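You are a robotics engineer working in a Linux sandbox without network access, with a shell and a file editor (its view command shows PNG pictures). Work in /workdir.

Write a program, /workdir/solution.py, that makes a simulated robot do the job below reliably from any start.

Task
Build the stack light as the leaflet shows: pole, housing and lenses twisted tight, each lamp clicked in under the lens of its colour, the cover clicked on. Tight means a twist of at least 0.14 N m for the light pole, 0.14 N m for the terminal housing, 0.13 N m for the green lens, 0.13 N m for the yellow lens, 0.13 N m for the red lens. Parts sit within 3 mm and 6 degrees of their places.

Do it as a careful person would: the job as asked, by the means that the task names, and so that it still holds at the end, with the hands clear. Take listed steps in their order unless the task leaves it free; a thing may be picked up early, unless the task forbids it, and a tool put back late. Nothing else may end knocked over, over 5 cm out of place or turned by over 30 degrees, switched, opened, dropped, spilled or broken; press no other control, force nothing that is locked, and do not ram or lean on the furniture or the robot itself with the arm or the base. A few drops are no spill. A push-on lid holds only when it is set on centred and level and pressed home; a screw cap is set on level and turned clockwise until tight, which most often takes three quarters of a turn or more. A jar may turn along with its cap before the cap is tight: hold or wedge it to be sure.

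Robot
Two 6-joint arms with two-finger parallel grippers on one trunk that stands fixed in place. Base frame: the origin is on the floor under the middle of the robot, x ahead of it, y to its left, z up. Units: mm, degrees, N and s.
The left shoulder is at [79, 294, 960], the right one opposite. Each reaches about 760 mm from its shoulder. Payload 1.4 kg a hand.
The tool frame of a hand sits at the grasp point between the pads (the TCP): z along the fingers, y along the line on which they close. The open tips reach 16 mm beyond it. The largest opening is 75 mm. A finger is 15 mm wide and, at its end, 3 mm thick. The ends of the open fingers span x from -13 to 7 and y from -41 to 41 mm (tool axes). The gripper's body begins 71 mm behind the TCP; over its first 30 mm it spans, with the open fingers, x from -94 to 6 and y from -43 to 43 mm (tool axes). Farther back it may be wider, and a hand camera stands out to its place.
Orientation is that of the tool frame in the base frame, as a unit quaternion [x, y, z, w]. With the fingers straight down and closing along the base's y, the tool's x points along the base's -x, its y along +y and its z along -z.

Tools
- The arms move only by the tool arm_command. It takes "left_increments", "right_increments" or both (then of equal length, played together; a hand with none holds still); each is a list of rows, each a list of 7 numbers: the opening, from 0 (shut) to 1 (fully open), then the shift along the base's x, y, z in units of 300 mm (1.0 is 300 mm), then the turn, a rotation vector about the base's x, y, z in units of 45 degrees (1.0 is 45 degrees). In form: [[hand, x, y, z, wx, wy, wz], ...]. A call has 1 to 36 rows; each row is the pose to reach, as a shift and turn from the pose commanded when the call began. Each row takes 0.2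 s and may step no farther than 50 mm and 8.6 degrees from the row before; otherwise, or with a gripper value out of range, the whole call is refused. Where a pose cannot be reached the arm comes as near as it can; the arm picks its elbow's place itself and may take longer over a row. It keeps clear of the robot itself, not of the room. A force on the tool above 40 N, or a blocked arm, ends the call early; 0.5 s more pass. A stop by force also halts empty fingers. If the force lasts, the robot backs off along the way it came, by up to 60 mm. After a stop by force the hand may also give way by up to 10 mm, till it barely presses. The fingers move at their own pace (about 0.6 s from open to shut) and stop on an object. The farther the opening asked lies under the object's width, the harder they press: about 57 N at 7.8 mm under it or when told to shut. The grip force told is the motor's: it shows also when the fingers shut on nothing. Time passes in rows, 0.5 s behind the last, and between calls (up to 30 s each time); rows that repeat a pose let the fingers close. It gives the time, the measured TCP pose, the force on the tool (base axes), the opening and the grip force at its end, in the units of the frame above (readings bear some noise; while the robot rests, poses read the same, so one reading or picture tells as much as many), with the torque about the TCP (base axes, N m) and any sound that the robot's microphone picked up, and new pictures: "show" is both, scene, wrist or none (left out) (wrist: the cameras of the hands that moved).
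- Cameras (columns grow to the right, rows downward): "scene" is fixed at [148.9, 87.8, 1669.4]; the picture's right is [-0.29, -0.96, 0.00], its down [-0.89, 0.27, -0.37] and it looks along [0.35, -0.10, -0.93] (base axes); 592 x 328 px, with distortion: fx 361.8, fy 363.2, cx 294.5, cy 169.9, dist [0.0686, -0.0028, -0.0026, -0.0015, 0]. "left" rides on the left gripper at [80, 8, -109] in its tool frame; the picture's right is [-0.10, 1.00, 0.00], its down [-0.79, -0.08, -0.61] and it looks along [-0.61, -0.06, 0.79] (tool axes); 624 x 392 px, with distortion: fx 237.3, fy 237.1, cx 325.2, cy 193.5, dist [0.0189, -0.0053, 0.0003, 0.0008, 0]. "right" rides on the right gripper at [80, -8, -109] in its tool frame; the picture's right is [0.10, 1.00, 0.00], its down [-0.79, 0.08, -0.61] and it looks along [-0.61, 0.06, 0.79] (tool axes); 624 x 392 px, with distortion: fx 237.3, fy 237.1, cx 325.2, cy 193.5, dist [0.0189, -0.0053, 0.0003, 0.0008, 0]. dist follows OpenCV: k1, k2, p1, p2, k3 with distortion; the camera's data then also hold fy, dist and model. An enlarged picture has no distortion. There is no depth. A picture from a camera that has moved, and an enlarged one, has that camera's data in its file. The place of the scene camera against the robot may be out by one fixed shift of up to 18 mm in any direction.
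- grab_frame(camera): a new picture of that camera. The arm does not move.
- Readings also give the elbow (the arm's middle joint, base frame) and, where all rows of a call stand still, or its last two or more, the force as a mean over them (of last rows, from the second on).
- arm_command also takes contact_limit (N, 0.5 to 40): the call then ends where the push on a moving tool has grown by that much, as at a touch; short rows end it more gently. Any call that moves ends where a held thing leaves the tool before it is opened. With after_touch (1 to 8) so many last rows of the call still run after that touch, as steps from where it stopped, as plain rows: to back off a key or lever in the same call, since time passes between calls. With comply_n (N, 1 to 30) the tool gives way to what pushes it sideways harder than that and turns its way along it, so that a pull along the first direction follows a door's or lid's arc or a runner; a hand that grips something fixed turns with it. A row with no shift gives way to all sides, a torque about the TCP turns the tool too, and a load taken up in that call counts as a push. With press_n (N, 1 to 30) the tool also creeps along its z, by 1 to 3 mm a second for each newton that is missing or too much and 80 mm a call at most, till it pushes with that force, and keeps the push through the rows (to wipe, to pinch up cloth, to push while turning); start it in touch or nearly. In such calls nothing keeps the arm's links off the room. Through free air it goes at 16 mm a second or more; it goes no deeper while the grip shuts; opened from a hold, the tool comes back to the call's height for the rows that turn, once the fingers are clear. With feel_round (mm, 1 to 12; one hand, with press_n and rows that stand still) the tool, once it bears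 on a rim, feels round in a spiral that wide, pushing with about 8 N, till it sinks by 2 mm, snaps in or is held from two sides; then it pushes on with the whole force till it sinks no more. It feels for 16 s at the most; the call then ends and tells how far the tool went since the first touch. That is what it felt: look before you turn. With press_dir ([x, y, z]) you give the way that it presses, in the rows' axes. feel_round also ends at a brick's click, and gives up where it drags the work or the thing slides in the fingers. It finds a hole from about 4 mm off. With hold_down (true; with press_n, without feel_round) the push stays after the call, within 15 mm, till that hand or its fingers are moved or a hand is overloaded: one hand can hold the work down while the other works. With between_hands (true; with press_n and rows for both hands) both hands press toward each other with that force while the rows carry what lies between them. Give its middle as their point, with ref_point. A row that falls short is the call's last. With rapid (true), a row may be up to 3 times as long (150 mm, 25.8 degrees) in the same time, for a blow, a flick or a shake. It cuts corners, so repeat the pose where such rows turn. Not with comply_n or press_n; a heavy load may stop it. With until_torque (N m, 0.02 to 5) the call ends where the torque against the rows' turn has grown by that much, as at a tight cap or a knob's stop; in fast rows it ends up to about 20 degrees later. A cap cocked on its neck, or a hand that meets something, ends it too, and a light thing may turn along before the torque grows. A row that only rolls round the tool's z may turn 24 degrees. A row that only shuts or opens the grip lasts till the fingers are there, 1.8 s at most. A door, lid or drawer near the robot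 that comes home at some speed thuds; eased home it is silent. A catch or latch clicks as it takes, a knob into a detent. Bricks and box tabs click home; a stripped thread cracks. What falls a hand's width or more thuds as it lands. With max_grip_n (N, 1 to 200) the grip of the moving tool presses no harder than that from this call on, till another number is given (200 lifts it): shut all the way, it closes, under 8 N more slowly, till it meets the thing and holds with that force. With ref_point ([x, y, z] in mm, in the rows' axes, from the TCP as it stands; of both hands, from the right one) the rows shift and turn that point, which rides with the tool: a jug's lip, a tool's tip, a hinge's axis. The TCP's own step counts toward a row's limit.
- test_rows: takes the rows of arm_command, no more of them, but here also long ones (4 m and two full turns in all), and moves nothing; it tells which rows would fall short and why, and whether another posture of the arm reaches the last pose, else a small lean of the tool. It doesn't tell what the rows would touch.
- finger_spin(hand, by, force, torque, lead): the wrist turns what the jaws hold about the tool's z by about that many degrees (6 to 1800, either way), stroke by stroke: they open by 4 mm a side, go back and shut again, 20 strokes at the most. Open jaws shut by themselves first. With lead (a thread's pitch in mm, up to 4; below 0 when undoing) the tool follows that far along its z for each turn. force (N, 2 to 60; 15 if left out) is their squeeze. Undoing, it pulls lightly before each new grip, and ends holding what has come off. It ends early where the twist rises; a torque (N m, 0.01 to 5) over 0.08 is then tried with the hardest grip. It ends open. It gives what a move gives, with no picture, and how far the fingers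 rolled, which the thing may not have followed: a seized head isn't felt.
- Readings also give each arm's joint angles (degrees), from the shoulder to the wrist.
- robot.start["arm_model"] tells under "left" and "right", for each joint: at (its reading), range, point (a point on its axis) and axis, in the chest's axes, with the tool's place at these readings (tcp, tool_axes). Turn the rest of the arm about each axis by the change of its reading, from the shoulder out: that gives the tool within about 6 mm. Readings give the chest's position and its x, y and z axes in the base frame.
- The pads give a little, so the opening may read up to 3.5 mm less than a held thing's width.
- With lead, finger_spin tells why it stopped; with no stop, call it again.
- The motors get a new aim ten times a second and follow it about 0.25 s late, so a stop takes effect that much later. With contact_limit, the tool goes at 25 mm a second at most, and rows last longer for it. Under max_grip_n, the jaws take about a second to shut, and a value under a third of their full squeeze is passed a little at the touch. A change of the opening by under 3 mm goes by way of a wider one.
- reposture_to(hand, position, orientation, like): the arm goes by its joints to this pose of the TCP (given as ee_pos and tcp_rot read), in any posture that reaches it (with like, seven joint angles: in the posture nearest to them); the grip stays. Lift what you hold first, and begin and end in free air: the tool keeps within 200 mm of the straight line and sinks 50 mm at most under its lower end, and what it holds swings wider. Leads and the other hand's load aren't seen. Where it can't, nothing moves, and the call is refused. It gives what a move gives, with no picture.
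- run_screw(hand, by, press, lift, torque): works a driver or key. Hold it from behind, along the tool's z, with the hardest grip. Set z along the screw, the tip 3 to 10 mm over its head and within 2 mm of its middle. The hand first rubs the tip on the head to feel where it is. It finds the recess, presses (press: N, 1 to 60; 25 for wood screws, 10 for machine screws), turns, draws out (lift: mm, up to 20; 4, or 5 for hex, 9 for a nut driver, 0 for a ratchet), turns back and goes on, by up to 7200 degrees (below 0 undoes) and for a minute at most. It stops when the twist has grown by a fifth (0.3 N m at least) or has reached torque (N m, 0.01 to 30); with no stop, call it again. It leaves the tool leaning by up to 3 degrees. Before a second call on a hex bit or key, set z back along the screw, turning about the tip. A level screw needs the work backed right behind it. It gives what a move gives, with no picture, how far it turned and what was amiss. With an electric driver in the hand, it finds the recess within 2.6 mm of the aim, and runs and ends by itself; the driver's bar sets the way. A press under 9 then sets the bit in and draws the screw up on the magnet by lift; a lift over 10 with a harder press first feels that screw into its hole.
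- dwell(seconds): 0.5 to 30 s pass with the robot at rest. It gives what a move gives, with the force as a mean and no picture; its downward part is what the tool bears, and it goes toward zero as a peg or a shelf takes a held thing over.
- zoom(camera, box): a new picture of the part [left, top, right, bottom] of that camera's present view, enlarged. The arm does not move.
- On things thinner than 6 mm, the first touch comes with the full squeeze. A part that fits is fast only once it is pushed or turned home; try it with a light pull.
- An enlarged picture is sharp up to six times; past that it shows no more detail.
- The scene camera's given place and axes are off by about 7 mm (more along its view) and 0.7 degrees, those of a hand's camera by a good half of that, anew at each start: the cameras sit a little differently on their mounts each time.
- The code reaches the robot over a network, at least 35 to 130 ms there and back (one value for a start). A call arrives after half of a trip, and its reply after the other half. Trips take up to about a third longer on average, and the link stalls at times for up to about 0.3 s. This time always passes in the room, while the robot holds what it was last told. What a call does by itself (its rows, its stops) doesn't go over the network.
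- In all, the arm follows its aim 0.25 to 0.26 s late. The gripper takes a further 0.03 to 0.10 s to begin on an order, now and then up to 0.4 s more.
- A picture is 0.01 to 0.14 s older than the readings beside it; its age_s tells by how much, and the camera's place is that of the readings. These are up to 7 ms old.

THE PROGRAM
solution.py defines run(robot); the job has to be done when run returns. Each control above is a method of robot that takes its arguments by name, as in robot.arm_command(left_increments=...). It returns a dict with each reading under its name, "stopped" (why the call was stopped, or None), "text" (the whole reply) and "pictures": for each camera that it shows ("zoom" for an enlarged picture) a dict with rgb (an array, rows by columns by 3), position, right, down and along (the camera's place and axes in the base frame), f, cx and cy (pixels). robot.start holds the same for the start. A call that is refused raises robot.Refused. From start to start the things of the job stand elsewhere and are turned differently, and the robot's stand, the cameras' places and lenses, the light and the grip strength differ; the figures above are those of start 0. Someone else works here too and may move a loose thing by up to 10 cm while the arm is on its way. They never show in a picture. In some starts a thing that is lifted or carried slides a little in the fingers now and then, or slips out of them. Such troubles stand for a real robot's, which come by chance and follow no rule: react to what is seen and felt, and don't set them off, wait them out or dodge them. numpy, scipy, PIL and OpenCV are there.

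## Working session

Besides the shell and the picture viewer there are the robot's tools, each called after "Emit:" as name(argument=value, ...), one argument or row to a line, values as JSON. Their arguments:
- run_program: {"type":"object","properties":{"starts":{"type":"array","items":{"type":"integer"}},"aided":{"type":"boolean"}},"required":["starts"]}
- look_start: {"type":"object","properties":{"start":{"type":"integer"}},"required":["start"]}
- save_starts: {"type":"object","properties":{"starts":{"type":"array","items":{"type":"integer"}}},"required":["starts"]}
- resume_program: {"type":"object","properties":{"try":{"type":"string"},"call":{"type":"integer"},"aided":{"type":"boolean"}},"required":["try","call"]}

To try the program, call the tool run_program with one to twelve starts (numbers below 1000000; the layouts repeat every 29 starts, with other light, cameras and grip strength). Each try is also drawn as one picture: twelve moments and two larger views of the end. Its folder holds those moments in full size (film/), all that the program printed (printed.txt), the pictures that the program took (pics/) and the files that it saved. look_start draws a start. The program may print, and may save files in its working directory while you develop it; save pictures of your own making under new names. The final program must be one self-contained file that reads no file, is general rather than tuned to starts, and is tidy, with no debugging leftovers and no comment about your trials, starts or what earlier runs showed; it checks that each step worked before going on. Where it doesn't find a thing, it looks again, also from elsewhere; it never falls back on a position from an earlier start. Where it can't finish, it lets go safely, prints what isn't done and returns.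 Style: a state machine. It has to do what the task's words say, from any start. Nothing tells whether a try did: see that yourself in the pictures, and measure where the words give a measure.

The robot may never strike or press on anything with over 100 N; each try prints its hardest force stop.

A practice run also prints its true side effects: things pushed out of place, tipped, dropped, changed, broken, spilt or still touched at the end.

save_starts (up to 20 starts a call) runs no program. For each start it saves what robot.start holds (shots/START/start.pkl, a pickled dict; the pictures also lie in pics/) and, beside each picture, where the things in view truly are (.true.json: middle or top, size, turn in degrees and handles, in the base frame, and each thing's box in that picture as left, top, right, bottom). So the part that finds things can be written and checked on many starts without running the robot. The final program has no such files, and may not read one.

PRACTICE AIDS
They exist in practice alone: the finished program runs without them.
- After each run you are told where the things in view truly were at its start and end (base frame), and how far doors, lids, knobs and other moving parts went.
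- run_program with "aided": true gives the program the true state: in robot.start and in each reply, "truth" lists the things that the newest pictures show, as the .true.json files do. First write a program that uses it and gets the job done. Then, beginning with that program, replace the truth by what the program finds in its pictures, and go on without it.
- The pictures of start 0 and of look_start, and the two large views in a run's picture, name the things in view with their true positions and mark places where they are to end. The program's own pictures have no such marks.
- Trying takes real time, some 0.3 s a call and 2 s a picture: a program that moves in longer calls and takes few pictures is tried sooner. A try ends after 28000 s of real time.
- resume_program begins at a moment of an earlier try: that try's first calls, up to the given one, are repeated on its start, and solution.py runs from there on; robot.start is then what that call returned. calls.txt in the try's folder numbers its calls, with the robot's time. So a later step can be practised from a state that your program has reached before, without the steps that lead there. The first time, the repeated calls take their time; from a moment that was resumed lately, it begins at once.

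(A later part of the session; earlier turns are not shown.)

```bash
cd /workdir; cat src/a_geom.py src/c_arm.py
```

```text
"""Builds the stack light with two arms.

Units are mm, degrees, N and N m. A pose is a 4 x 4 matrix in the base frame.
"""
import contextlib
import copy
import functools
import itertools
from collections import namedtuple

import cv2
import numpy as np
from scipy.spatial import ConvexHull
from scipy.spatial.transform import Rotation

# ---------------------------------------------------------------- geometry

UP = np.array([0.0, 0.0, 1.0])
SIDE = {"left": 1, "right": -1}


def rot(vector):
    """The rotation matrix of a rotation vector."""
    return cv2.Rodrigues(np.radians(np.array(vector, float)))[0]


def rotvec(matrix):
    return np.degrees(Rotation.from_matrix(matrix[:3, :3]).as_rotvec())


def pose(matrix, place):
    out = np.eye(4)
    out[:3, :3], out[:3, 3] = matrix, place
    return out


def inverse(frame):
    return pose(frame[:3, :3].T, -frame[:3, :3].T @ frame[:3, 3])


def apply(frame, points):
    return np.asarray(points) @ frame[:3, :3].T + frame[:3, 3]


def shifted(frame, shift):
    return pose(frame[:3, :3], frame[:3, 3] + shift)


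def turned(frame, vector, about):
    """The pose turned by a rotation vector about a point."""
    turn = rot(vector)
    return pose(turn, about - turn @ about) @ frame


def unit(vector):
    return vector / (np.linalg.norm(vector, axis=-1, keepdims=True) + 1e-12)


def turn_between(a, b):
    """The shortest rotation vector that takes direction a to direction b."""
    normal = np.cross(a, b)
    return unit(normal) * np.degrees(np.arctan2(np.linalg.norm(normal), a @ b))


def heading(vector):
    return np.degrees(np.arctan2(vector[1], vector[0]))


def level(angle):
    """The level unit vector with this heading."""
    return np.array([np.cos(np.radians(angle)), np.sin(np.radians(angle)), 0.0])


def lies(axis):
    return abs(axis[2]) < 0.5


def wrap(angle):
    return (angle + 180) % 360 - 180


def attitude(yaw, tilt):
    """Tool axes with level jaws, the fingers leaning from straight down toward the heading yaw."""
    return rot([0, 0, yaw]) @ rot([0, 180 - tilt, 0])


def box(xs, ys, zs):
    return np.array(list(itertools.product(xs, ys, zs)), float)


def lattice(low, high, step=1):
    """A grid of points in a plane, as rows by columns by two."""
    return np.stack(np.meshgrid(np.arange(low[0], high[0], step), np.arange(low[1], high[1], step)), -1)


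def apart(a, b):
    """The level distance between points."""
    return np.linalg.norm(np.asarray(a)[..., :2] - np.asarray(b)[..., :2], axis=-1)


# -------------------------------------------------------------- kinematics

REST_ANGLES = np.array([0.0, 0, 90, 0, 90, 0])


class Chain:
    """The six joints of one arm, taken from the robot's own arm model."""

    def __init__(self, start, hand):
        model = start["arm_model"][hand]
        chest = pose(np.array(start["chest axes"]).T, start["chest position"])
        joints = [i for i, (low, high) in enumerate(model["range"]) if high > low]
        self.low, self.high = np.array(model["range"])[joints].T
        points, axes, moved = [], [], chest
        for i, rest in zip(joints, REST_ANGLES):
            point, axis = np.array(model["point"][i]), unit(np.array(model["axis"][i]))
            points.append(apply(moved, point))
            axes.append(moved[:3, :3] @ axis)
            moved = moved @ turned(np.eye(4), axis * (rest - model["at"][i]), point)
        self.points, self.axes = np.array(points), np.round(axes)
        tool = moved @ pose(np.array(model["tool_axes"]).T, model["tcp"])
        self.tool = pose(np.round(tool[:3, :3]), tool[:3, 3])
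        self.base = self.points[0] * [1, 1, 0]
        self.twists = np.zeros((6, 4, 4))
        self.twists[:, :3, :3] = np.cross(np.eye(3), self.axes[:, None])
        self.twists[:, :3, 3] = np.cross(self.points, self.axes)

    def frames(self, q):
        """How each link has moved from its place at the rest angles, in one posture or in each of many."""
        steps = (np.eye(4) + np.sin(angle) * twist + (1 - np.cos(angle)) * (twist @ twist)
                 for angle, twist in zip(np.radians(q - REST_ANGLES).T[..., None, None], self.twists))
        return np.array(list(itertools.accumulate(steps, np.matmul)))

    def forward(self, q):
        return self.frames(q)[-1] @ self.tool

    def levers(self, q, at=None):
        """How a point (the TCP if none is given) moves with each joint, in mm for each radian."""
        frames = self.frames(q)
        twists = frames @ self.twists @ np.linalg.inv(frames)
        at = (frames[-1] @ self.tool)[:3, 3] if at is None else at
        return np.einsum("jab,...b->...ja", twists[:, :3, :3], at) + twists[:, :3, 3]

    def solve(self, tool):
        """The elbow-up joint angles for a tool pose, whatever their limits; None if out of reach."""
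        base, shoulder, elbow, pitch, yaw, roll = self.points
        link = tool @ inverse(self.tool)
        wrist = apply(link, [yaw[0], yaw[1], roll[2]]) - base
        swing = heading(wrist)
        turn = rot([0, 0, -swing]) @ link[:3, :3]
        dip = np.arctan2(-turn[2, 0], turn[0, 0])
        sideways = np.degrees(np.arcsin(np.clip(turn[1, 0], -1, 1)))
        spin = np.degrees(np.arctan2(-turn[1, 2], turn[1, 1]))
        out = np.hypot(*wrist[:2]) - (shoulder - base)[0] - (yaw - pitch)[0] * np.cos(dip)
        high = wrist[2] - (shoulder - base)[2] + (yaw - pitch)[0] * np.sin(dip)
        upper, fore, span = np.linalg.norm(elbow - shoulder), np.linalg.norm(pitch - elbow), np.hypot(out, high)
        if not abs(upper - fore) < span < upper + fore:
            return None
        bend = np.arccos((span ** 2 - upper ** 2 - fore ** 2) / (2 * upper * fore))
        lean = np.degrees(np.arctan2(out, high) - np.arctan2(fore * np.sin(bend), upper + fore * np.cos(bend)))
        fold = np.degrees(bend + np.arcsin((pitch - elbow)[2] / fore))
        return np.array([swing * self.axes[0, 2], lean, fold, np.degrees(dip) + 90 - lean - fold,
                         90 + sideways * self.axes[4, 2], spin * self.axes[5, 0]])


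# -------------------------------------------------------------------- arms

STIFFNESS = np.array([1.4, 1.4, 1.4, 0.175, 0.175, 0.175])  # N m for each degree that a joint lags
FRICTION = np.array([0.5, 0.4, 0.38, 0.97, 1.0, 1.0])  # degrees of lag before an unloaded joint follows
BINDING = np.array([0, 0.135, 0.125, 0.28, 0.28, 0])  # what each N m of load adds to that
DROOP = np.array([0, 0.033, 0.025, 0.16, 0.16, 0])  # degrees that a freed joint sinks for each N m of load
PLAY = np.array([0.15, 0, 0, 0.15, 0.15, 0.1])  # degrees of backlash each way
SHAKE = np.array([0.45, 1.4, -1.05, 1.15, 1.0, 0.9])  # each joint's share in a shake that frees them all
SHOULDER, WRIST = np.array([0, 1, 0, 0, 0, 0]), np.array([0, 0, 0, 1, 1, 0])
LINK_MASSES = np.array([1.47, 0.98, 0.47, 0.4, 0.7])  # kg
LINK_MIDDLES = [(80, 1092), (203, 1254), (399, 1323), (434, 1284), (465, 1284)]  # x and z at the rest angles
HEAVY = 3  # N of load from which a leaning wrist sags
TUCK = np.array([0, -0.7, 0, 1.7, 0, 0])  # joint turns that bring the fingers a degree nearer to straight down
HOVER = 70  # mm over a grip at which a hand arrives and leaves
STRETCHED = 50  # degrees of elbow bend under which the arm swings on after a move
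SLACK = 0.11  # degrees of joint error that change with every move

# What is learnt of an arm from its pictures: the expected values and their spreads.
ARM_ERRORS = {
    "offset": ([0] * 6, [0.5, 0.6, 0.7, 2.4, 1.8, 2.2]),
    "gain": ([0] * 6, [0.15, 0.3, 0.3, 0.5, 0.3, 0.15]),
    "flex": ([0.08, 0.08, 0.08, 0.6, 0.6, 0.5], [0.02, 0.04, 0.05, 0.3, 0.3, 0.3]),
    "slack": ([0] * 6, [SLACK] * 6),
    "stand": ([0, 0, 0, 0, -1], [15, 5, 5, 0.25, 0.5]),
    "mount": ([0] * 6, [2.7, 2.7, 5.5, 0.35, 0.35, 0.35]),
}


class Setback(Exception):
    """A step did not go as planned."""


class Belief:
    """A Gaussian estimate of named blocks of numbers."""

    def __init__(self):
        self.mean, self.cov, self.slots = np.zeros(0), np.zeros((0, 0)), {}

    def __getitem__(self, name):
        return self.mean[self.slots[name]]

    def reset(self, name, value, spread):
        """Start a block afresh, with one deviation for each of its numbers."""
        if name not in self.slots:
            self.slots[name] = slice(len(self.mean), len(self.mean) + len(value))
            self.mean, self.cov = np.pad(self.mean, (0, len(value))), np.pad(self.cov, (0, len(value)))
        self.fade(name, 0.0)
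        self.mean[self.slots[name]] = value
        self.loosen(name, spread)

    def fade(self, name, share):
        slot = self.slots[name]
        self.mean[slot] *= share
        self.cov[:, slot] *= share
        self.cov.T[:, slot] *= share

    def loosen(self, name, spread):
        """Add doubt: one deviation for each number, or rows of deviations that go together."""
        rows = np.diag(spread) if np.ndim(spread) == 1 else spread
        self.cov[self.slots[name], self.slots[name]] += rows.T @ rows

    def saved(self):
        return self.mean.copy(), self.cov.copy()

    def restore(self, saved):
        self.mean, self.cov = (each.copy() for each in saved)

    def slopes(self, function):
        """The derivative of a function that reads this belief."""
        now, columns = function(), []
        for i in range(len(self.mean)):
            self.mean[i] += 1e-4
            columns.append((function() - now) / 1e-4)
            self.mean[i] -= 1e-4
        return np.array(columns).T

    def learn(self, misses):
        """Update so that misses(), in units of their noise, become small; a few of them may be false."""
        prior = self.mean.copy()
        for scale in (30, 10, 4, 2):
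            slopes, miss = self.slopes(misses), misses()
            link = self.cov @ slopes.T
            gain = link @ np.linalg.inv(slopes @ link + np.diag((1 + (miss / scale) ** 2) ** 2 * scale / 2))
            self.mean = prior + gain @ (slopes @ (self.mean - prior) - miss)
        self.cov -= gain @ link.T


class Arm:
    """One arm: its readings, the estimate of where it truly is, and motion that allows for its soft joints.

    A posture is a set of true joint angles; q is what the motors read.
    """

    def __init__(self, rig, hand):
        self.rig, self.hand, self.chain, self.belief = rig, hand, Chain(rig.robot.start, hand), rig.belief
        for name, (value, spread) in ARM_ERRORS.items():
            self.belief.reset((hand, name), value, spread)
        self.q = self.load = self.force = self.torque = self.opening = None
        self.play, self.press, self.gains = np.zeros(6), 0.0, np.ones(3)
        self.read(rig.robot.start)
        self.aim, self.grip = self.q.copy(), FULL_OPENING
        self.belief.learn(lambda: (self.tool() - self.chain.forward(self.q))[:3, 3] / 6)

    def read(self, reply):
        """Take in the readings of a reply."""
        def value(name):
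            return np.array(reply[f"{self.hand}_{name}"], float)
        q = np.delete(value("joint angles"), 2)
        slopes, miss = np.radians(self.chain.levers(q)), value("ee_pos") - self.chain.forward(q)[:3, 3]
        q += slopes @ np.linalg.solve(slopes.T @ slopes + 4 * np.eye(3), miss)
        if self.q is not None:
            self.play = np.clip(self.play - 0.6 * (q - self.q), -PLAY, PLAY)
            self.unsettle(np.exp(-abs(q - self.q) / 4 - abs(q - self.q).max() / 40))
        self.q, self.load = q, self.loads(q)
        self.force, self.torque, self.opening = value("contact_force"), value("wrist_torque"), float(value("opening"))

    def unsettle(self, share):
        """Keep only this share of what is known of the small errors that change with every move."""
        self.belief.fade((self.hand, "slack"), share)
        self.belief.loosen((self.hand, "slack"), np.full(6, SLACK) * np.sqrt(1 - share ** 2))

    def strain(self):
        """Allow for the links bending under a contact that has just begun or ended."""
        self.belief.loosen((self.hand, "slack"), np.full(6, 1.5 * SLACK))

    def loads(self, q):
        """The torques on the joints from the arm's weight and from its push."""
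        middles = [apply(frame, [x, self.chain.base[1], z]) for frame, (x, z) in zip(self.chain.frames(q)[1:], LINK_MIDDLES)]
        levers = np.tril(self.chain.levers(q, np.array(middles))[..., 2], 1)
        return (self.press * self.chain.levers(q)[:, 2] - 9.81 * LINK_MASSES @ levers) / 1000

    def error(self, q, load):
        """How far the joints truly stand from the readings q."""
        offset, gain, flex, slack = (self.belief[self.hand, name] for name in ("offset", "gain", "flex", "slack"))
        return offset + slack + self.play + gain * np.radians(q - [25, 35, 70, 60, 90, 0]) + flex * load

    def posture(self):
        return self.q + self.error(self.q, self.load)

    def stand(self):
        """How the whole arm is shifted and tipped against its model."""
        x, y, z, roll, pitch = self.belief[self.hand, "stand"]
        return shifted(turned(np.eye(4), [roll, pitch, 0], self.chain.points[0]), [x, y, z])

    def tool(self, posture=None):
        """Where the tool truly is, now or in a given posture."""
        return self.stand() @ self.chain.forward(self.posture() if posture is None else posture)

    def mount(self):
        change = self.belief[self.hand, "mount"]
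        return nominal_mount(self.hand) @ pose(rot(change[3:]), change[:3])

    def camera(self):
        return self.tool() @ self.mount()

    def bearing(self, place):
        return heading(place - self.chain.base)

    def solve(self, tool, margin=0.0):
        """The posture for a tool pose; None if it lies within margin degrees of a limit or a straight elbow."""
        posture = self.chain.solve(inverse(self.stand()) @ tool)
        if posture is None:
            return None
        q = posture - self.error(self.q, self.load)
        return posture if min((q - self.chain.low).min(), (self.chain.high - q).min(), q[2] - 18) > margin else None

    def friction(self):
        return FRICTION + BINDING * abs(self.load)

    def aim_for(self, posture):
        """The motors' aims that hold a posture while the tool pushes down with the present press."""
        guess = posture - self.error(self.q, self.load)
        load, bracing = self.loads(guess), -self.press * self.chain.levers(posture)[:, 2] / 1000 / STIFFNESS
        if self.press > 0:
            bracing += np.clip(bracing, -self.friction(), self.friction())
        return posture - self.error(guess, load) - DROOP * load + bracing

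    def send(self, aims):
        """Give the motors these aims, one a row."""
        rows = []
        for aim in aims:
            aim = np.clip(aim, self.chain.low + 0.3, self.chain.high - 0.3)
            aim[2] = max(aim[2], 16)
            last = rows[-1] if rows else self.aim
            step = inverse(self.chain.forward(last)) @ self.chain.forward(aim)
            count = 1 + int(max(np.linalg.norm(step[:3, 3]) / 46, np.linalg.norm(rotvec(step)) / 8.2))
            rows += list(np.linspace(last, aim, count + 1)[1:])
        for first in range(0, len(rows), 36):
            start, increments = self.chain.forward(self.aim), []
            for goal in self.chain.forward(np.array(rows[first:first + 36])):
                increments.append(np.r_[self.grip / FULL_OPENING, (goal - start)[:3, 3] / 300,
                                        rotvec(goal @ inverse(start)) / 45].tolist())
            reply = self.rig.call("arm_command", **{self.hand + "_increments": increments})
            self.aim = rows[first + len(increments) - 1]
            if reply["stopped"] or "out of reach" in reply["text"]:
                self.rig.regain(self)
                raise Setback(reply["stopped"] or "a pose was out of reach")
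        if self.q[2] < STRETCHED:
            self.rig.call("dwell", seconds=0.5)

    def follow(self, path):
        """Run on from the first posture of a path, one a row, leading each joint by what its friction makes it lag."""
        aims, lead = [], self.aim - self.aim_for(path[0])
        for last, posture in zip(path, path[1:]):
            limit = 0.9 * (FRICTION + BINDING * abs(self.loads(posture)))
            lead = np.clip(lead + 4 * (posture - last), -limit, limit)
            aims.append(self.aim_for(posture) + lead)
        self.send(aims + [aims[-1], self.aim_for(path[-1])])

    def run_through(self, postures, speed):
        """Follow the way through some postures at speed mm a row, with gentle ends."""
        postures = np.array([self.posture()] + list(postures))
        strides = np.linalg.norm(np.diff(self.chain.forward(postures)[:, :3, 3], axis=0), axis=1)
        swings = abs(np.diff(postures, axis=0)) / [5, 5, 5, 7, 7, 8]
        rows = np.r_[0, np.cumsum(np.maximum(strides / speed, swings.max(1)) + 1e-6)]
        steps = np.arange(3 + int(rows[-1]))
        times = np.r_[0, np.cumsum(np.minimum(np.minimum(steps, steps[::-1]) + 0.5, 2.5))]
        self.follow(np.array([np.interp(times * rows[-1] / times[-1], rows, joint) for joint in postures.T]).T)

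    def need(self, tool):
        posture = self.solve(tool, -1.5)
        if posture is None:
            raise Setback("a pose is out of reach")
        return posture

    def line(self, goal):
        """The postures on the straight way to a nearby pose."""
        start = self.tool()
        turn, shift = rotvec(goal @ inverse(start)), (goal - start)[:3, 3]
        return [self.need(shifted(turned(start, turn * share, start[:3, 3]), shift * share))
                for share in np.linspace(0.2, 1, 5)]

    def move(self, goal, speed=10):
        self.run_through(self.line(goal), speed)

    def above(self, tool):
        """The pose a little above another, leaning away from the base as far as the joints demand."""
        for lean in (0, 8, 16, 24):
            raised = shifted(turned(tool, level(self.bearing(tool[:3, 3]) - 90) * lean, tool[:3, 3]), UP * HOVER)
            if self.solve(raised, 1) is not None:
                break
        return raised

    def withdraw(self, weight=0.0):
        """Draw the hand up, with a load of this weight; a heavy one ends hanging under the wrist, to ease it."""
        self.press = -weight
        way = self.line(self.above(self.tool()))
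        tilt = 180 - way[-1][1:4].sum()
        if weight > HEAVY and tilt > 35:
            way.append(way[-1] + (tilt - 30) * TUCK)
        self.run_through(way, 12)

    def shake(self, aim, size=0.45, joints=1):
        """Shake the motors' aims and let the shake die away, so that the joints slip free and end at the aim."""
        swings = [(-1) ** k * (np.sign(SHAKE) * self.friction() + SHAKE * beyond)
                  for k, beyond in enumerate(np.arange(size, -0.3, -0.12))]
        self.send([aim + swing * joints for swing in swings for _ in range(2)] + [aim])

    def settle(self, posture, tolerance, joints=1):
        """Bring the tool within tolerance mm of where it is in a nearby posture, as far as a few tries allow."""
        aim = self.aim_for(posture)
        for _ in range(4):
            if np.linalg.norm((self.tool() - self.tool(posture))[:3, 3]) < tolerance:
                break
            self.shake(aim, joints=joints)
            trace('settle', self.hand[0], self.posture() - posture, (self.tool() - self.tool(posture))[:3, 3], tolerance, self.load[1:4], self.press)
            aim += 0.4 * joints * np.clip(posture - self.posture(), -1, 1)

    def bear(self, press):
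        """Change the downward push of the tool; below 0 it carries a weight."""
        posture, self.press = self.posture(), press
        self.send(np.linspace(self.aim, self.aim_for(posture), 4)[1:])
        self.strain()

    def push(self, force):
        """Press down for a moment."""
        posture, self.press = self.posture(), force
        pushing, self.press = self.aim_for(posture), 0.0
        ramp = list(np.linspace(self.aim_for(posture), pushing, 3 + int(force / 3)))
        self.send(ramp + [pushing] + ramp[::-1])
        self.strain()

        self.grip = opening
        self.send([self.aim] * 4)
        self.strain()

    def let_go(self):
        self.bear(0)
        self.set_grip(opening_for(self.opening))
```

```bash
cd /workdir; cat src/h_job.py
```

```text
# ----------------------------------------------------------------- the job

# Tool poses of the left arm as bearing, reach, height, yaw and tilt; the right arm mirrors them.
PARK = (15, 280, CRUISE_Z, 0, 30)
SURVEY = [(-15, 320, 930, -60, 0), (-18, 380, 930, 0, 30), (-35, 430, 900, 10, 35), (-50, 300, 900, 0, -5),
          (-45, 330, 900, 70, 15), (-55, 280, 980, 50, 0), (-10, 280, 980, -25, 15), (0, 280, 950, 0, 10)]
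HOME = 1.5  # a part that is home lies at most this far above its seat
TORQUE_MARGIN = 2  # how many times the asked twist the wrist must feel beyond its own friction


def station(arm, bearing, reach, z, yaw, tilt):
    side = SIDE[arm.hand]
    return arm.chain.solve(polar_pose(arm, side * bearing, reach, z, side * yaw, tilt))


class Skills:
    """The moves and looks that the states of the job are made of."""

    def __init__(self, robot):
        self.rig, self.planner = Rig(robot), None
        self.foot = self.rig.parts[0]
        self.torques = []  # felt while turning; the first ones, on the still loose pole, show the wrist's friction

    def travel(self, arm, goal):
        way = self.planner.route(arm, goal)
        if way is None:
            raise Setback("no free way was found")
        arm.run_through(way, 35 if self.rig.held(arm) else 44)

    def park(self, arm):
        """Draw an arm back, after the other one if that bars its way."""
        def parked(each):
            return abs(each.posture() - station(each, *PARK)).max() < 3

        free = parked(arm) or self.planner.route(arm, station(arm, *PARK))
        for each in [arm] if free else [self.rig.other(arm), arm]:
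            if not parked(each):
                self.travel(each, station(each, *PARK))

    def approach(self, arm, postures):
        """Go to the last of some postures, with the other arm clear of them all."""
        other = self.rig.other(arm)
        if (self.planner.clearance(other, [other.posture()], {}, partner=postures)[0] < 15
                or not self.planner.route(arm, postures[-1])):
            self.park(other)
        self.travel(arm, postures[-1])

    def watch(self, part, worker, postures, across):
        """Post the other arm where it sees the part's seat while the worker is in any of some postures."""
        arm = self.rig.other(worker)
        posts = self.planner.posts(worker, self.rig.seat(part)[0], self.rig.layout(), postures, across)
        posture = self.planner.first_in_reach(arm, posts)
        if posture is None:
            raise Setback("no view of the light was found")
        self.travel(arm, posture)
        self.glance(arm, self.foot)
        self.check_kit()

    def glance(self, arm, part=None):
        """Take a wide picture, learn from it, and note the parts that are gone from their places."""
        rig, shot = self.rig, self.rig.shoot(arm)
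        scores, layout = rig.track(shot, part), rig.layout()
        for each in layout:
            if each.holder is None and scores.get(each, 1) < Fit.MATCH and shot.vacant(each, layout):
                if rig.parts[1].holder is each:
                    spots = rig.middle(each) + box(range(-80, 81, 40), range(-80, 81, 40), [0])
                    rig.refit(shot, each, [(spot, UP) for spot in spots], 12)
                    raise Setback("the light has been moved")
                rig.lose(each)
        return shot

    def close_up(self, arm, part, below=0):
        """An enlarged picture of a part and of so much under it."""
        base, axis = self.rig.place(part)
        spread = (-part.radius - 8 - below / 3, part.radius + 8 + below / 3)
        corners = box(spread, spread, (-below - part.height / 2, part.height / 2))
        return self.rig.shoot(arm, apply(pose(rot(lies(axis) * turn_between(UP, axis)), part.middle(base, axis)), corners))

    def examine(self, arm, part, below=0, hidden=0):
        """Look closely at a part; returns how well it matched, or hidden if it is out of sight."""
        return self.rig.track(self.close_up(arm, part, below), part).get(part, hidden)

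    def vantages(self, point, rise):
        """For each arm that has one, the nearer first, a posture from which it looks down on a point."""
        for arm in self.rig.nearest(point):
            partner = [station(self.rig.other(arm), *PARK)]
            lookouts = self.planner.lookouts(arm, point, self.rig.layout(), partner, (rise, rise + 8, rise - 8))
            posture = self.planner.first_in_reach(arm, lookouts)
            if posture is not None:
                yield arm, posture

    def identify(self, part):
        """Go and see where and how a part rests on the table."""
        for arm, posture in itertools.islice(self.vantages(self.rig.middle(part), 40), 1):
            self.approach(arm, [posture])
            self.rig.doubt(part, [5, 5, 0])
            self.rig.observe(self.rig.shoot(arm))
            self.rig.identify(self.close_up(arm, part, 25), part)

    def gauge(self, part):
        """Measure with both cameras how far a part is above its seat."""
        if max(self.examine(arm, part, 20 + self.rig.gap(part)[0]) for arm in self.rig.arms) < Fit.MATCH:
            raise Setback(f"the {part.name} is not seen at the light")
        trace('gauge', part, self.rig)
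        return self.rig.gap(part)[0]

    def check_kit(self):
        for part in self.rig.parts:
            if not (part.found or part.sought):
                raise Setback(f"the {part.name} is gone from its place")

    def clasp(self, arm, width):
        arm.set_grip(0)
        trace('clasp', arm.opening, width)
        if not -4 < arm.opening - width < 1:
            arm.set_grip(opening_for(width))
            raise Setback("the fingers missed the part")

    def offer(self, part, base, axis, gap):
        """The tool pose that has the held part gap mm above a place."""
        now, direction = self.rig.place(part)
        return shifted(turned(part.holder.tool(), turn_between(direction, axis), now), base + axis * gap - now)

    def swing(self, part, goal):
        """The turns of the shoulder and the wrist that take the underside of the held part to a nearby point."""
        arm, joints, change = part.holder, np.flatnonzero(SHOULDER + WRIST), np.zeros(6)
        for _ in range(3):
            base = apply(arm.tool(arm.posture() + change), self.rig.belief[part][:3])
            levers = np.radians(arm.chain.levers(arm.posture() + change, base))[joints]
            change[joints] += np.linalg.solve(levers.T, goal - base)
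        return change

    def insert(self, part):
        """Lower the held part into its mate. Friction holds all joints but those in use, which keeps the aim exact."""
        arm, rig = part.holder, self.rig
        lever = apart(rig.seat(part)[0], arm.chain.base)
        arm.settle(arm.need(self.offer(part, *rig.seat(part), part.overlap)) - SHOULDER * np.degrees(7 / lever), 2.5)
        for _ in range(4):
            self.gauge(part)
            seat, axis = rig.seat(part)
            change = self.swing(part, seat + axis * (part.overlap - 0.5))
            trace('trim', change)
            if np.linalg.norm(change * WRIST) < 0.16:
                break
            arm.settle(arm.posture() + change * WRIST, 0.4, WRIST)
        arm.run_through([arm.posture() + SHOULDER * (change + np.degrees(3.5 / lever))], 2)
        trace('entered', np.array(rig.gap(part)))
        arm.shake(arm.aim_for(arm.need(self.offer(part, *rig.seat(part), -1))), 0.1)
        arm.strain()
        rig.doubt(part, [0.3, 0, 0.3], 0.5)
        return rig.clicked or self.gauge(part) < part.overlap - 1.5

    def release(self, part, rest=None):
        """Let go of the part: on the table, where it is to rest with this axis, or else on the light."""
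        arm, rig = part.holder, self.rig
        if rest is None:
            seat, axis = rig.seat(part)
            gap = 0 if part.fast else rig.gap(part)[0]
            rig.put(part, part.under, seat + axis * gap, axis, [0.3, 0.3, 1], 0.5)
        else:
            rig.rest(part, rig.middle(part), rest, 2)
        arm.let_go()
        arm.withdraw()

    def turn(self, part, stroke, press):
        """Grip the part on the light, turn it through one stroke and let go; returns whether it resisted as if tight."""
        arm, rig = stroke.arm, self.rig

        def hold(yaw):
            return arm.need(grip_pose(part, rig.place(part), yaw, stroke.tilt))

        now = stroke.first + wrap(heading(arm.tool()[:3, 1]) - stroke.first + 15) - 105
        arm.run_through([hold(yaw) for yaw in np.linspace(now, stroke.first, 12)], 20)
        self.gauge(part)
        arm.settle(hold(stroke.first), 1.5)
        self.clasp(arm, part.width)
        arm.bear(press)
        start, middle = arm.tool(), rig.place(part)[0]
        for begin in range(0, round(stroke.first - stroke.last) - 29, 30):
            arm.follow([arm.need(turned(start, -UP * angle, middle)) for angle in np.linspace(begin, begin + 30, 5)])
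            self.torques.append(-arm.torque @ arm.chain.forward(arm.q)[:3, 2])
            tight = self.torques[-1] - np.median(self.torques[:20]) > TORQUE_MARGIN * part.torque
            drift = apply(arm.tool() @ inverse(start), middle) - middle
            if tight or np.linalg.norm(drift[:2]) > 9:
                break
        trace('turn', 0.0, np.array(self.torques[-1 - begin // 30:]), drift, arm.force)
        arm.let_go()
        rig.drag(self.foot, drift)
        rig.doubt(part, [0, 0, 1])
        return tight


class Job(Skills):
    """The state machine: each state does one step, checks it and returns the next state."""
    PATIENCE = 24  # how often the plan may be made anew for one part

    def __init__(self, robot):
        super().__init__(robot)
        self.part, self.transfer, self.overview = self.foot, None, []

    def run(self, state):
        while state:
            trace('state', self, state)
            try:
                state = state()
            except (Setback, self.rig.robot.Refused) as setback:
                print(f"{state.__name__} ({self.part.name}): {setback}")
                state = {self.recover: self.plan, self.finish: None}.get(state, self.recover)

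    def survey(self):
        """Look over the table with both hands' cameras, to find the parts, the free room and the arms' errors."""
        rig = self.rig
        shots = [Shot(arm, rig.robot.start["pictures"][arm.hand]) for arm in rig.arms]

        def visit(arm, view):
            with contextlib.suppress(Setback):
                arm.run_through([station(arm, *view)], 44)

        for arm in rig.arms:
            visit(arm, PARK)
        for arm, view in itertools.product(rig.arms, SURVEY + [PARK]):
            visit(arm, view)
            shots.append(rig.shoot(arm))
        rig.balance(shots)
        for shot in reversed(shots):
            rig.observe_fingers(shot)
        for tolerance in (7, 4, 3):
            rig.locate(shots, [UP], tolerance)
        self.planner, self.overview = Planner(rig, Space(rig, shots)), shots
        return self.plan

    def plan(self):
        """Decide what comes next."""
        rig, planner = self.rig, self.planner
        part = next((part for part in rig.parts if not part.fast), None)
        if part is None:
            return self.finish
        planner.attempts = planner.attempts + 1 if part is self.part else 1
        self.part, loaded = part, any(rig.held(arm) for arm in rig.arms)
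        if planner.attempts > self.PATIENCE:
            return self.put_back if loaded and planner.attempts < 2 * self.PATIENCE else self.finish
        if not all(each.found or each.sought for each in rig.parts):
            return self.search
        if loaded:
            return self.put_back
        if not part.found:
            return self.search
        return self.twist if part.holder else self.fetch

    def fetch(self):
        """Work out what to carry where, to bring the next part to its place or to make room there."""
        rig, planner, part = self.rig, self.planner, self.part
        if self.foot.fast or rig.parts[1].holder:
            planner.site = rig.place(self.foot)[0]
        elif planner.site is None or planner.daring() > 2:
            planner.choose_site()
        if part is self.foot and apart(rig.place(part)[0], planner.site) < 15:
            part.fast = True
            return self.plan
        self.transfer = planner.next_transfer(part)
        if self.transfer is None:
            if part.holder is None:
                self.identify(part)
            raise Setback("no hand can get at it")
        self.overview = []
        return self.pick

    def put_back(self):
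        """Find a spot for a part that is still in a hand; if there is no better one, where it came from."""
        rig, (part, pick, *_) = self.rig, self.transfer
        self.transfer = (self.planner.rehome(part, [pick], {**rig.layout(), part: rig.place(part)})
                         or Transfer(part, pick, pick, pick.place))
        return self.set_down

    def search(self):
        """Look for the missing parts. One that the survey overlooked is then taken off the map of foreign things."""
        rig, shots = self.rig, []
        missing = [part for part in rig.parts if not part.found]
        for arm, posture in self.search_postures(missing, shots):
            self.approach(arm, [posture])
            shots.append(self.glance(arm))
            for part in rig.locate(shots, RESTS, 3):
                self.identify(part)
                if self.overview:
                    self.planner.space = Space(rig, self.overview)
            if all(part.found for part in rig.parts):
                return self.plan
        for part in missing:
            part.sought = True
        raise Setback("a part was not found")

    def search_postures(self, missing, shots):
        """Views of where some parts last were, then of all the table, then of what in the shots is most like them."""
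        rig = self.rig
        for rise, place in itertools.product((54, 36), [rig.middle(part) for part in missing if part in rig.belief.slots]):
            yield from self.vantages(place, rise)
        for arm, (bearing, *view) in itertools.product(rig.arms, SURVEY):
            posture = station(arm, bearing + 8 * (self.planner.chance() - self.planner.chance()), *view)
            if self.planner.clearance(arm, [posture], rig.layout(), load=rig.held(arm))[0] > 20:
                yield arm, posture
        clues = [each for shot in shots for part in missing if not part.found for each in shot.sighted.get(part, [])]
        for clue in sorted(clues, key=lambda each: -each.score)[:3]:
            yield from self.vantages(clue.middle, 45)

    def pick(self):
        """Take a part from the table."""
        rig, part, (arm, yaw, tilt, _, width, _, postures) = self.rig, self.transfer.part, self.transfer.pick
        expected = rig.middle(part)

        def hold(lift=0.0):
            return shifted(grip_pose(part, rig.place(part), yaw, tilt), UP * lift)

        self.park(rig.other(arm))
        arm.grip = opening_for(width)
        self.travel(arm, postures[-1])
        rig.doubt(part, [2, 2, 0])
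        self.glance(arm, part)
        self.check_kit()
        depth = 2 * expected[2] - TABLE_Z - apply(hold(), TIP)[2]
        for lift in (depth + 14, 0, 0, 0):
            if self.examine(arm, part, hidden=1) < Fit.MATCH / 2:
                rig.lose(part)
            self.check_kit()
            if apart(rig.middle(part), expected) > 10:
                raise Setback(f"the {part.name} has moved")
            trace('pickmiss', (arm.tool() - hold())[:3, 3])
            miss = np.linalg.norm((arm.tool() - hold())[:3, 3])
            if miss < 2.5:
                break
            if miss > 10:
                arm.move(hold(lift))
            arm.settle(arm.need(hold(lift)), 2 + lift / 4)
        self.clasp(arm, width)
        rig.take(part, arm)
        arm.withdraw(part.weight)
        if arm.opening < width - 5:
            raise Setback(f"the {part.name} has slipped in the fingers")
        return self.set_down if self.transfer.place else self.set_on

    def carry(self):
        """Bring the held part over its destination, and see how it lies in the fingers there."""
        part, (arm, *_, postures) = self.transfer.part, self.transfer.drop
        self.approach(arm, postures)
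        self.rig.doubt(part, [0.7, 0.1, 0.7], 1.5, 2)
        self.glance(arm, part)
        self.check_kit()
        self.examine(arm, part)
        trace('inhand', self.rig.belief[part])

    def set_down(self):
        """Set the held part down on a free spot of the table."""
        part, arm, place = self.transfer.part, self.transfer.drop.arm, self.transfer.place
        self.carry()
        arm.move(self.offer(part, *place, 10))
        self.glance(arm, part)
        arm.settle(arm.need(self.offer(part, *place, 8)), 3)
        arm.move(self.offer(part, *place, -3), 2)
        self.release(part, place[1])
        if self.examine(arm, part) < Fit.MATCH:
            self.rig.lose(part)
        elif self.planner.daring():
            self.identify(part)
        return self.plan

    def set_on(self):
        """Set the held part on the light, centred and level."""
        rig, part, (arm, yaw, *_, postures) = self.rig, self.part, self.transfer.drop
        rig.doubt(self.foot, [2, 2, 0])
        self.carry()
        self.watch(part, arm, postures, yaw)
        rig.clicked = False
        for _ in range(4):
            arm.move(self.offer(part, *rig.seat(part), part.overlap + 12), 7)
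            self.gauge(part)
            if self.insert(part):
                break
        else:
            raise Setback("it did not go onto its seat")
        if not part.torque:
            return self.press
        self.release(part)
        return self.twist

    def press(self):
        """Push a lamp or the cover until it has clicked home."""
        rig, part, arm = self.rig, self.part, self.part.holder
        for force in (8, 15, 22):
            arm.push(force)
            if rig.clicked:
                break
        else:
            raise Setback("it did not click")
        part.fast = True
        self.release(part)
        if max(self.examine(each, part, 20) for each in rig.arms) < Fit.MATCH / 2:
            rig.lose(part)
        return self.plan

    def twist(self):
        """Turn a threaded part clockwise, stroke by stroke, until it is down on its seat and tight."""
        rig, part = self.rig, self.part
        stroke = self.planner.stroke(part, rig.place(part)[0], rig.layout())
        if stroke is None:
            return self.fetch
        arm, yaw = stroke.arm, (stroke.first + stroke.last) / 2
        postures = stroke.postures + [arm.need(arm.above(grip_pose(part, rig.place(part), yaw, stroke.tilt)))]
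        arm.grip = opening_for(part.width)
        self.approach(arm, postures)
        self.watch(part, arm, postures, None)
        self.glance(arm, self.foot)
        self.gauge(part)
        arm.move(grip_pose(part, rig.place(part), yaw, stroke.tilt))
        tight = any(self.turn(part, stroke, press) for press in [6] * 5 + [8, 10, 12, 12])
        arm.withdraw()
        part.fast = self.gauge(part) < HOME and tight
        return self.plan

    def recover(self):
        """After a setback: note what the hands still hold, let go of all else, and draw them up."""
        rig = self.rig
        for arm in rig.arms:
            if rig.held(arm) and arm.opening < 5:
                rig.lose(rig.held(arm))
            part = rig.held(arm)
            if not part and arm.grip == 0:
                arm.let_go()
            if self.planner.clearance(arm, [arm.posture()], rig.layout(), arm.opening, part)[0] < 20:
                arm.withdraw(part.weight if part else 0)
        if self.planner.daring():
            self.park(rig.arms[self.planner.attempts % 2])
        return self.plan

    def finish(self):
        """Tell what isn't done, and draw both hands clear."""
        missing = [part.name for part in self.rig.parts if not part.fast]
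        print("Not done: " + ", ".join(missing) if missing else "The stack light is built.")
        for arm in self.rig.arms * 2:
            with contextlib.suppress(Setback):
                self.park(arm)


def run(robot):
    job = Job(robot)
    job.run(job.survey)
```

```bash
cd /workdir; cat src/g_plan.py
```

```text
# Balls (x, y, z, radius) that fill a finger and the rest of a hand in tool axes, and the links at the rest angles.
FINGER_BALLS = np.array([(4, 1, 13, 3), (-5, 1, 13, 3)] + [(x, 2, 2, 3.5) for x in (5, -5, -15)]
                        + [(x, 3, -12, 4) for x in (5, -10, -26)] + [(x, 6, -28, 7) for x in (2, -18, -38)]
                        + [(x, 11, -50, 12) for x in (-2, -22, -42, -62)])
HAND_BALLS = np.array([(x, y, -76, 17) for x in (-84, -58, -32, -5) for y in (-46, -16, 16, 46)]
                      + [(-47, 0, z, 33) for z in (-110, -140)]
                      + [(-90, 0, -100, 16), (81, 0, -120, 21), (50, 0, -123, 10), (20, 0, -123, 10)])
LINK_BALLS = {2: [(80, 0, 1224, 55)] + [(x, 0, 1284, 42) for x in (130, 180, 230, 280)],
              3: [(325, 0, 1284, 48), (399, 0, 1345, 45)], 4: [(399, 0, 1284, 38)]}
SHELF_EDGE, SHELF_TOP = 180, 865
MAST, MAST_RADIUS = (-45, 0), 55
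CRUISE_Z = 1060  # clears all that stands on the table, the finished light included
STEEP = (48, 54, 59, -31, -36, -42)  # tilts of the tool that lie a quarter turn from one another
TILTS = (25, 33, 16, 41, 8, 0, -8, -16, 64) + STEEP
ENDWISE = ("top to the right", "top to the left")

Grasp = namedtuple("Grasp", "arm yaw tilt slant width place postures")
Transfer = namedtuple("Transfer", "part pick drop place")
Stroke = namedtuple("Stroke", "arm tilt first last postures")


def grip_pose(part, place, yaw, tilt):
    """The tool pose that holds a part: an upright one at its grip height, a fallen one just beyond its middle."""
    (base, axis), sine = place, np.sin(np.radians(tilt))
    axes = attitude(yaw + lies(axis) * wrap(4 * (heading(axis) - yaw)) / 4, tilt)
    if axis[2] > 0.5:
        height = part.grip_height + max(tilt - 52, 0) * np.clip((part.height - 25) / 18, 0, 1.5)
        tip = base + UP * height + level(yaw) * min(part.height / 14, 3.5) * sine - axes[:, 0] * min(tilt / 8, 4)
    else:
        tip = np.maximum(part.middle(base, axis) + 5 * axes[:, 2], [-np.inf, -np.inf, TABLE_Z + 2.5 + 7 * abs(sine)])
    return pose(axes, tip - axes @ TIP)


def slant(axis, yaw, tilt):
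    """How a grasp holds a part: by its ends, or so that the part is upright when the tool has the tilt returned."""
    if abs(axis @ level(yaw + 90)) > 0.5:
        return ENDWISE[int(axis @ level(yaw + 90) > 0)]
    return wrap(tilt + 90 * round(heading([axis[2], axis @ level(yaw)]) / 90))


def rests(grasp):
    """The axes, as near upright as may be, with which a part can be set down from a grasp."""
    if grasp.slant in TILTS:
        return [UP]
    if grasp.slant in ENDWISE or wrap(grasp.slant + 90) in TILTS or wrap(grasp.slant - 90) in TILTS:
        return LYING
    return [-UP]


def polar_pose(arm, bearing, reach, z, yaw, tilt):
    """A tool pose relative to an arm's base; the yaw counts from the bearing."""
    return pose(attitude(bearing + yaw, tilt), arm.chain.base + level(bearing) * reach + UP * z)


def without(layout, *parts):
    return {part: place for part, place in layout.items() if part not in parts}


def cylinder_distance(points, base, axis, radius, height):
    along = (points - base) @ axis
    across = np.sqrt(np.maximum(np.square(points - base).sum(-1) - along ** 2, 0))
    return np.hypot(np.maximum(across - radius, 0), np.maximum(abs(along - height / 2) - height / 2, 0))


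class Planner:
    """Chooses the building site, grasps, places to set things down, lookouts and the ways between them.

    The more attempts a part takes, the more it leaves to chance, so as not to make a failed choice over and over.
    """

    def __init__(self, rig, space):
        self.rig, self.space, self.site = rig, space, None
        self.attempts, self.dice = 0, np.random.default_rng(0)

    def daring(self):
        return min(max(self.attempts - 2, 0), 6) / 2

    def chance(self, size=None):
        return self.daring() * self.dice.random(size)

    def balls(self, arm, postures, opening, load=None):
        """The centres of the balls that fill an arm and its load in each of some postures, and their radii."""
        frames, fingers = arm.stand() @ arm.chain.frames(np.array(postures)), FINGER_BALLS + [0, opening / 2, 0, 0]
        hand = [HAND_BALLS, fingers, fingers * [1, -1, 1, 1]]
        if load:
            base, axis = self.rig.belief[load].reshape(2, 3)
            hand.append(np.r_[base + axis * load.height / 2, np.hypot(load.radius, load.height / 2)])
        groups = [(frames[5] @ arm.chain.tool, np.vstack(hand))]
        groups += [(frames[link], np.add(balls, [0, arm.chain.base[1], 0, 0])) for link, balls in LINK_BALLS.items()]
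        centres = [balls[:, :3] @ frame[:, :3, :3].swapaxes(1, 2) + frame[:, None, :3, 3] for frame, balls in groups]
        return np.concatenate(centres, axis=1), np.concatenate([balls[:, 3] for _, balls in groups])

    def distance(self, points, layout, tips):
        """How far points are from the table, the robot's trunk and all things; fingertips may come closer."""
        gaps = [points[..., 2] - TABLE_Z + 10 * tips, self.space.distance(points) + 4 * self.daring() * tips,
                apart(points, MAST) - MAST_RADIUS,
                np.hypot(np.maximum(points[..., 0] - SHELF_EDGE, 0), np.maximum(points[..., 2] - SHELF_TOP, 0))]
        gaps += [cylinder_distance(points, arm.chain.base + UP * SHELF_TOP, UP, 75, 145) for arm in self.rig.arms]
        gaps += [cylinder_distance(points, *place, part.radius, part.height) for part, place in layout.items()]
        return np.min(gaps, axis=0)

    def clearance(self, arm, postures, layout, opening=FULL_OPENING, load=None, partner=None):
        """The free room around an arm in each of some postures; partner gives postures of the other arm."""
        centres, radii = self.balls(arm, postures, opening, load)
        gaps = self.distance(centres, layout, radii < 5)
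        if partner is not None:
            others, sizes = self.balls(self.rig.other(arm), partner, FULL_OPENING)
            for each in others:
                gaps = np.minimum(gaps, (np.linalg.norm(centres[:, :, None] - each, axis=3) - sizes).min(2) - 32)
        return (gaps - radii).min(1)

    def route(self, arm, goal):
        """The postures through which an arm gets safely to a goal posture; None if there is no way."""
        start, layout, partner = arm.posture(), self.rig.layout(), [self.rig.other(arm).posture()]
        ends = np.array([arm.tool(posture)[:3, 3] for posture in (start, goal)])
        bearings, reaches = [arm.bearing(end) for end in ends], np.clip(apart(ends, arm.chain.base), 300, 460)
        up, over, down = (arm.solve(polar_pose(arm, np.dot(bearings, mix), reaches @ mix, CRUISE_Z, 0, 38))
                          for mix in ([1, 0], [0.5, 0.5], [0, 1]))
        rise, sink = (arm.solve(shifted(arm.tool(posture), UP * 110)) for posture in (start, goal))
        best, best_slack = None, -np.inf
        for vias in ([], [sink], [rise], [rise, sink], [over], [up], [down], [up, sink], [rise, down], [up, down],
                     [rise, up, down], [up, down, sink], [rise, up, down, sink]):
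            way = [start] + [via for via in vias if via is not None] + [goal]
            postures = np.vstack([np.linspace(a, b, 2 + int(abs(a - b).max() / 2.5)) for a, b in zip(way, way[1:])])
            room = self.clearance(arm, postures, layout, max(arm.opening, arm.grip), self.rig.held(arm), partner)
            track = arm.chain.forward(postures)[:, :3, 3]
            wanted = np.min([room[k] - 3 + 0.2 * np.linalg.norm(track - track[k], axis=1) for k in (0, -1)], axis=0)
            slack = (room - np.clip(wanted, min(room[0], 3) - 3, 25)).min()
            if slack >= 0:
                return way[1:]
            if slack > best_slack and room.min() > min(room[0] - 3, 2):
                best, best_slack = way[1:], slack
        return best

    def grasp(self, arm, part, place, layout, wanted=None):
        """How an arm can come down on the part at a place, or set it there with a wanted slant; None if it cannot."""
        bearing, axis = arm.bearing(place[0]), place[1]
        turns = wrap(heading(axis) - bearing + np.arange(0, 360, 90)) if lies(axis) else range(-96, 97, 12)
        options = sorted((abs(tilt - 26) / 8 + abs(turn) / 25 + self.chance(), tilt, bearing + turn)
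                         for tilt in TILTS for turn in turns if wanted in (None, slant(axis, bearing + turn, tilt)))
        best, best_merit = None, -np.inf
        for cost, tilt, yaw in options:
            if 11 - cost <= best_merit:
                break
            tool, postures = grip_pose(part, place, yaw, tilt), []
            for lift in (0, HOVER / 2, HOVER):
                postures.append(arm.solve(shifted(tool, UP * lift), 2))
                if postures[-1] is None:
                    break
            else:
                endwise = slant(axis, yaw, tilt) in ENDWISE
                width = part.height if endwise else part.width
                room = self.clearance(arm, postures, without(layout, part), opening_for(width)).min()
                sight = np.linspace((tool @ arm.mount())[:3, 3], part.middle(*place), 20)
                hidden = any(cylinder_distance(sight, *at, other.radius, other.height).min() < 1
                             for other, at in without(layout, part).items())
                merit = min(room, 11) - cost - 6 * endwise - 2.5 * (hidden and wanted is None)
                if room > 3 and merit > best_merit:
                    best, best_merit = Grasp(arm, yaw, tilt, slant(axis, yaw, tilt), width, place, postures), merit
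        return best

    def grasps(self, part, layout, wanted=None):
        found = [self.grasp(arm, part, layout[part], layout, wanted) for arm in self.rig.arms]
        return sorted(filter(None, found), key=lambda grasp: (grasp.slant in ENDWISE, abs(grasp.tilt - 26)))

    def righting(self, part, layout):
        """The grasps in which a fallen part can be turned a quarter turn toward upright."""
        slants = STEEP if lies(layout[part][1]) else [wrap(tilt + 180) for tilt in STEEP]
        return [grasp for wanted in slants for grasp in self.grasps(part, layout, wanted)]

    def stroke(self, part, base, layout):
        """The widest clockwise turn that a hand can give a part of the light in one grip."""
        opening = opening_for(part.width)
        for tilt, arm in itertools.product((0, 8, 16, 24), self.rig.nearest(base)):
            bearing, postures = arm.bearing(base), {}
            for way in (1, -1):
                for turn in range(0, 106 * way, 15 * way):
                    posture = arm.solve(grip_pose(part, (base, UP), bearing + turn, tilt), 2.5)
                    if posture is None or self.clearance(arm, [posture], without(layout, part), opening)[0] < 6:
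                        break
                    postures[bearing + turn] = posture
            if len(postures) > 6:
                return Stroke(arm, tilt, max(postures), min(postures), list(postures.values()))
        return None

    def lookouts(self, arm, target, layout, partner, rises, across=None):
        """Postures from which an arm's camera sees a point, first those at right angles to a heading."""
        bearing = arm.bearing(target)
        options = sorted((distance / 100 + abs(rise - rises[0]) / 25 + abs(turn) / 60 + self.chance()
                          + (0 if across is None else 4 * (level(bearing + turn) @ level(across)) ** 2),
                          distance, rise, bearing + turn)
                         for distance in (250, 300, 360, 440, 540) for rise in rises for turn in range(-75, 76, 15))
        for _, distance, rise, yaw in options:
            eye = target + distance * (np.sin(np.radians(rise)) * UP - np.cos(np.radians(rise)) * level(yaw))
            axes = attitude(yaw, 56 - rise)
            tool = pose(axes, eye - axes @ arm.mount()[:3, 3])
            posture = arm.solve(tool, 3)
            if (posture is not None and apart(tool[:3, 3], arm.chain.base) > 225
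                    and self.space.distance(np.linspace(eye, target, 20)[:-2]).min() > 10
                    and self.clearance(arm, [posture], layout, FULL_OPENING, self.rig.held(arm), partner)[0] > 22):
                yield posture

    def posts(self, worker, seat, layout, postures, across):
        """Lookouts from which the other arm sees a seat from the side while the worker is in any of some postures."""
        return self.lookouts(self.rig.other(worker), seat + 10 * UP, layout, postures, (16, 26, 36, 6), across)

    def first_in_reach(self, arm, postures):
        return next((posture for posture in postures if self.route(arm, posture)), None)

    def seat(self, part):
        return self.site + UP * part.storey

    def future(self, part, layout):
        """The layout as it will be when the part's turn comes."""
        earlier = self.rig.parts[:self.rig.parts.index(part)]
        return {**layout, **{each: (self.seat(each), UP) for each in earlier}}

    def loose(self):
        return [part for part in self.rig.parts if part.found and part.holder is None and not part.fast]

    def direct(self, part, layout):
        """A transfer that takes the part to its seat in one grip, in sight of the other hand; None if there is none."""
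        place = self.seat(part), UP
        for arm in self.rig.nearest(self.site):
            pick = self.grasp(arm, part, layout[part], layout)
            drop = pick and self.grasp(arm, part, place, layout, pick.slant)
            if drop and not part.under:
                return Transfer(part, pick, drop, place)
            if drop and 0 <= drop.tilt < STEEP[0]:
                posts = self.posts(arm, place[0], without(layout, part), drop.postures, drop.yaw)
                if len(list(itertools.islice(posts, 3))) == 3:
                    return Transfer(part, pick, drop, None)
        return None

    def cut_off(self, part, layout):
        """Whether the light, grown to this part's turn, would itself bar the way to it."""
        return not self.grasps(part, self.future(part, {part: layout[part]}))

    def in_the_way(self, layout):
        foot = self.rig.parts[0]
        return [part for part in self.loose() if part is not foot
                and apart(layout[part][0], self.site) < foot.radius + part.radius + (54 if self.daring() > 2 else 18)]

    def workable(self):
        """What it costs to twist the lowest and the highest thread at the site; infinite if it can't be done."""
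        threaded = [part for part in self.rig.parts if part.torque]
        strokes = [self.stroke(part, self.seat(part), {}) for part in (threaded[0], threaded[1], threaded[-1])]
        return sum(stroke.tilt / 5 + (210 + stroke.last - stroke.first) / 60 if stroke else np.inf for stroke in strokes)

    def choose_site(self):
        """Pick the place for the foot: near one arm, in sight of the other, with little to clear away."""
        foot, layout = self.rig.parts[0], self.rig.layout()
        spots = np.vstack([layout[foot][0], self.space.spots(foot.radius + 12)])
        near, far = np.sort([apart(spots, arm.chain.base) for arm in self.rig.arms], axis=0)
        costs = (np.maximum(abs(near - 315) - 20, 0) / 25 + np.maximum(abs(far - 560) - 80, 0) / 60
                 + np.maximum(80 - self.space.read(self.space.margins, spots), 0) / 15)
        for part, (base, _) in without(layout, foot).items():
            costs += np.clip((110 + part.radius - apart(spots, base)) / 40, 0, 1.2)
        costs += self.chance(len(spots))
        costs[0] -= 1
        best, best_cost, tried = spots[0], np.inf, []
        for k in np.argsort(costs):
            if len(tried) < 30 and costs[k] < best_cost and all(apart(spots[k], other) > 25 for other in tried):
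                self.site = spots[k]
                tried.append(self.site)
                cost = costs[k] + self.workable() + len(self.in_the_way(layout))
                if cost < best_cost:
                    cost += sum(self.cut_off(part, layout) for part in without(layout, foot))
                if cost < best_cost:
                    best, best_cost = self.site, cost
        self.site = best

    def set_aside(self, part, layout, lanes=()):
        """A transfer of the part to a handier spot out of some grasps' lanes, or first of a part that hems it in."""
        picks = self.grasps(part, layout)
        if not picks:
            others = [each for each in self.loose() if each is not part]
            for lane in self.grasps(part, without(layout, *others)) if len(lanes) < 3 else []:
                for other in others:
                    if self.clearance(lane.arm, lane.postures, {other: layout[other]}, opening_for(lane.width)).min() <= 3:
                        transfer = self.set_aside(other, layout, lanes + (lane,))
                        if transfer:
                            return transfer
            return None
        return self.rehome(part, self.righting(part, layout), layout, lanes) or self.rehome(part, picks, layout, lanes)

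    def free_spots(self, part, layout, lanes):
        """Spots for the part that are out of some grasps' lanes, the handiest first."""
        spots = self.space.spots(part.radius + 18)
        crowd = {**self.future(self.rig.parts[1], {}), **without(layout, part)}
        gaps = np.min([cylinder_distance(spots + 10 * UP, *place, other.radius, other.height) for other, place in crowd.items()]
                      + [apart(spots, self.site) - (80 if part.under else 0)], axis=0) - part.radius
        reaches = np.array([apart(spots, arm.chain.base) for arm in self.rig.arms])
        costs = np.maximum(abs(reaches - 440) - 70, 0).sum(0) / 4 - np.minimum(gaps, 70) + 15 * self.chance(len(spots))
        tried = [layout[part][0]]
        for spot in spots[gaps > 20][np.argsort(costs[gaps > 20])]:
            if apart(spot, tried).min() > 28 and all(
                    self.clearance(lane.arm, lane.postures, {part: (spot, UP)}).min()
                    >= min(self.clearance(lane.arm, lane.postures, {}).min(), 15) for lane in lanes):
                tried.append(spot)
                yield spot

    def rehome(self, part, picks, layout, lanes=()):
        """A transfer of the part, in one of some grasps, to a place on the table from which it can best go on."""
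        fallback = None
        for spot in self.free_spots(part, layout, lanes) if picks else []:
            for pick, place in ((pick, part.resting(spot, axis)) for pick in picks for axis in rests(pick)):
                drop = self.grasp(pick.arm, part, place, layout, pick.slant)
                then = self.future(part, {**layout, part: place})
                if drop and (self.righting(part, then) or self.direct(part, then)):
                    return Transfer(part, pick, drop, place)
                if drop and not fallback and self.grasps(part, then):
                    fallback = Transfer(part, pick, drop, place)
        return fallback

    def next_transfer(self, part):
        """The next thing to carry so that the part gets to its seat; None if no way is found."""
        layout = self.rig.layout()
        first = self.in_the_way(layout) if not part.under or self.daring() > 2 else []
        for other in first + [each for each in self.loose() if each is not part and self.cut_off(each, layout)]:
            transfer = self.set_aside(other, layout)
            if transfer:
                return transfer
        return None if part.holder else self.direct(part, layout) or self.set_aside(part, layout)
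```

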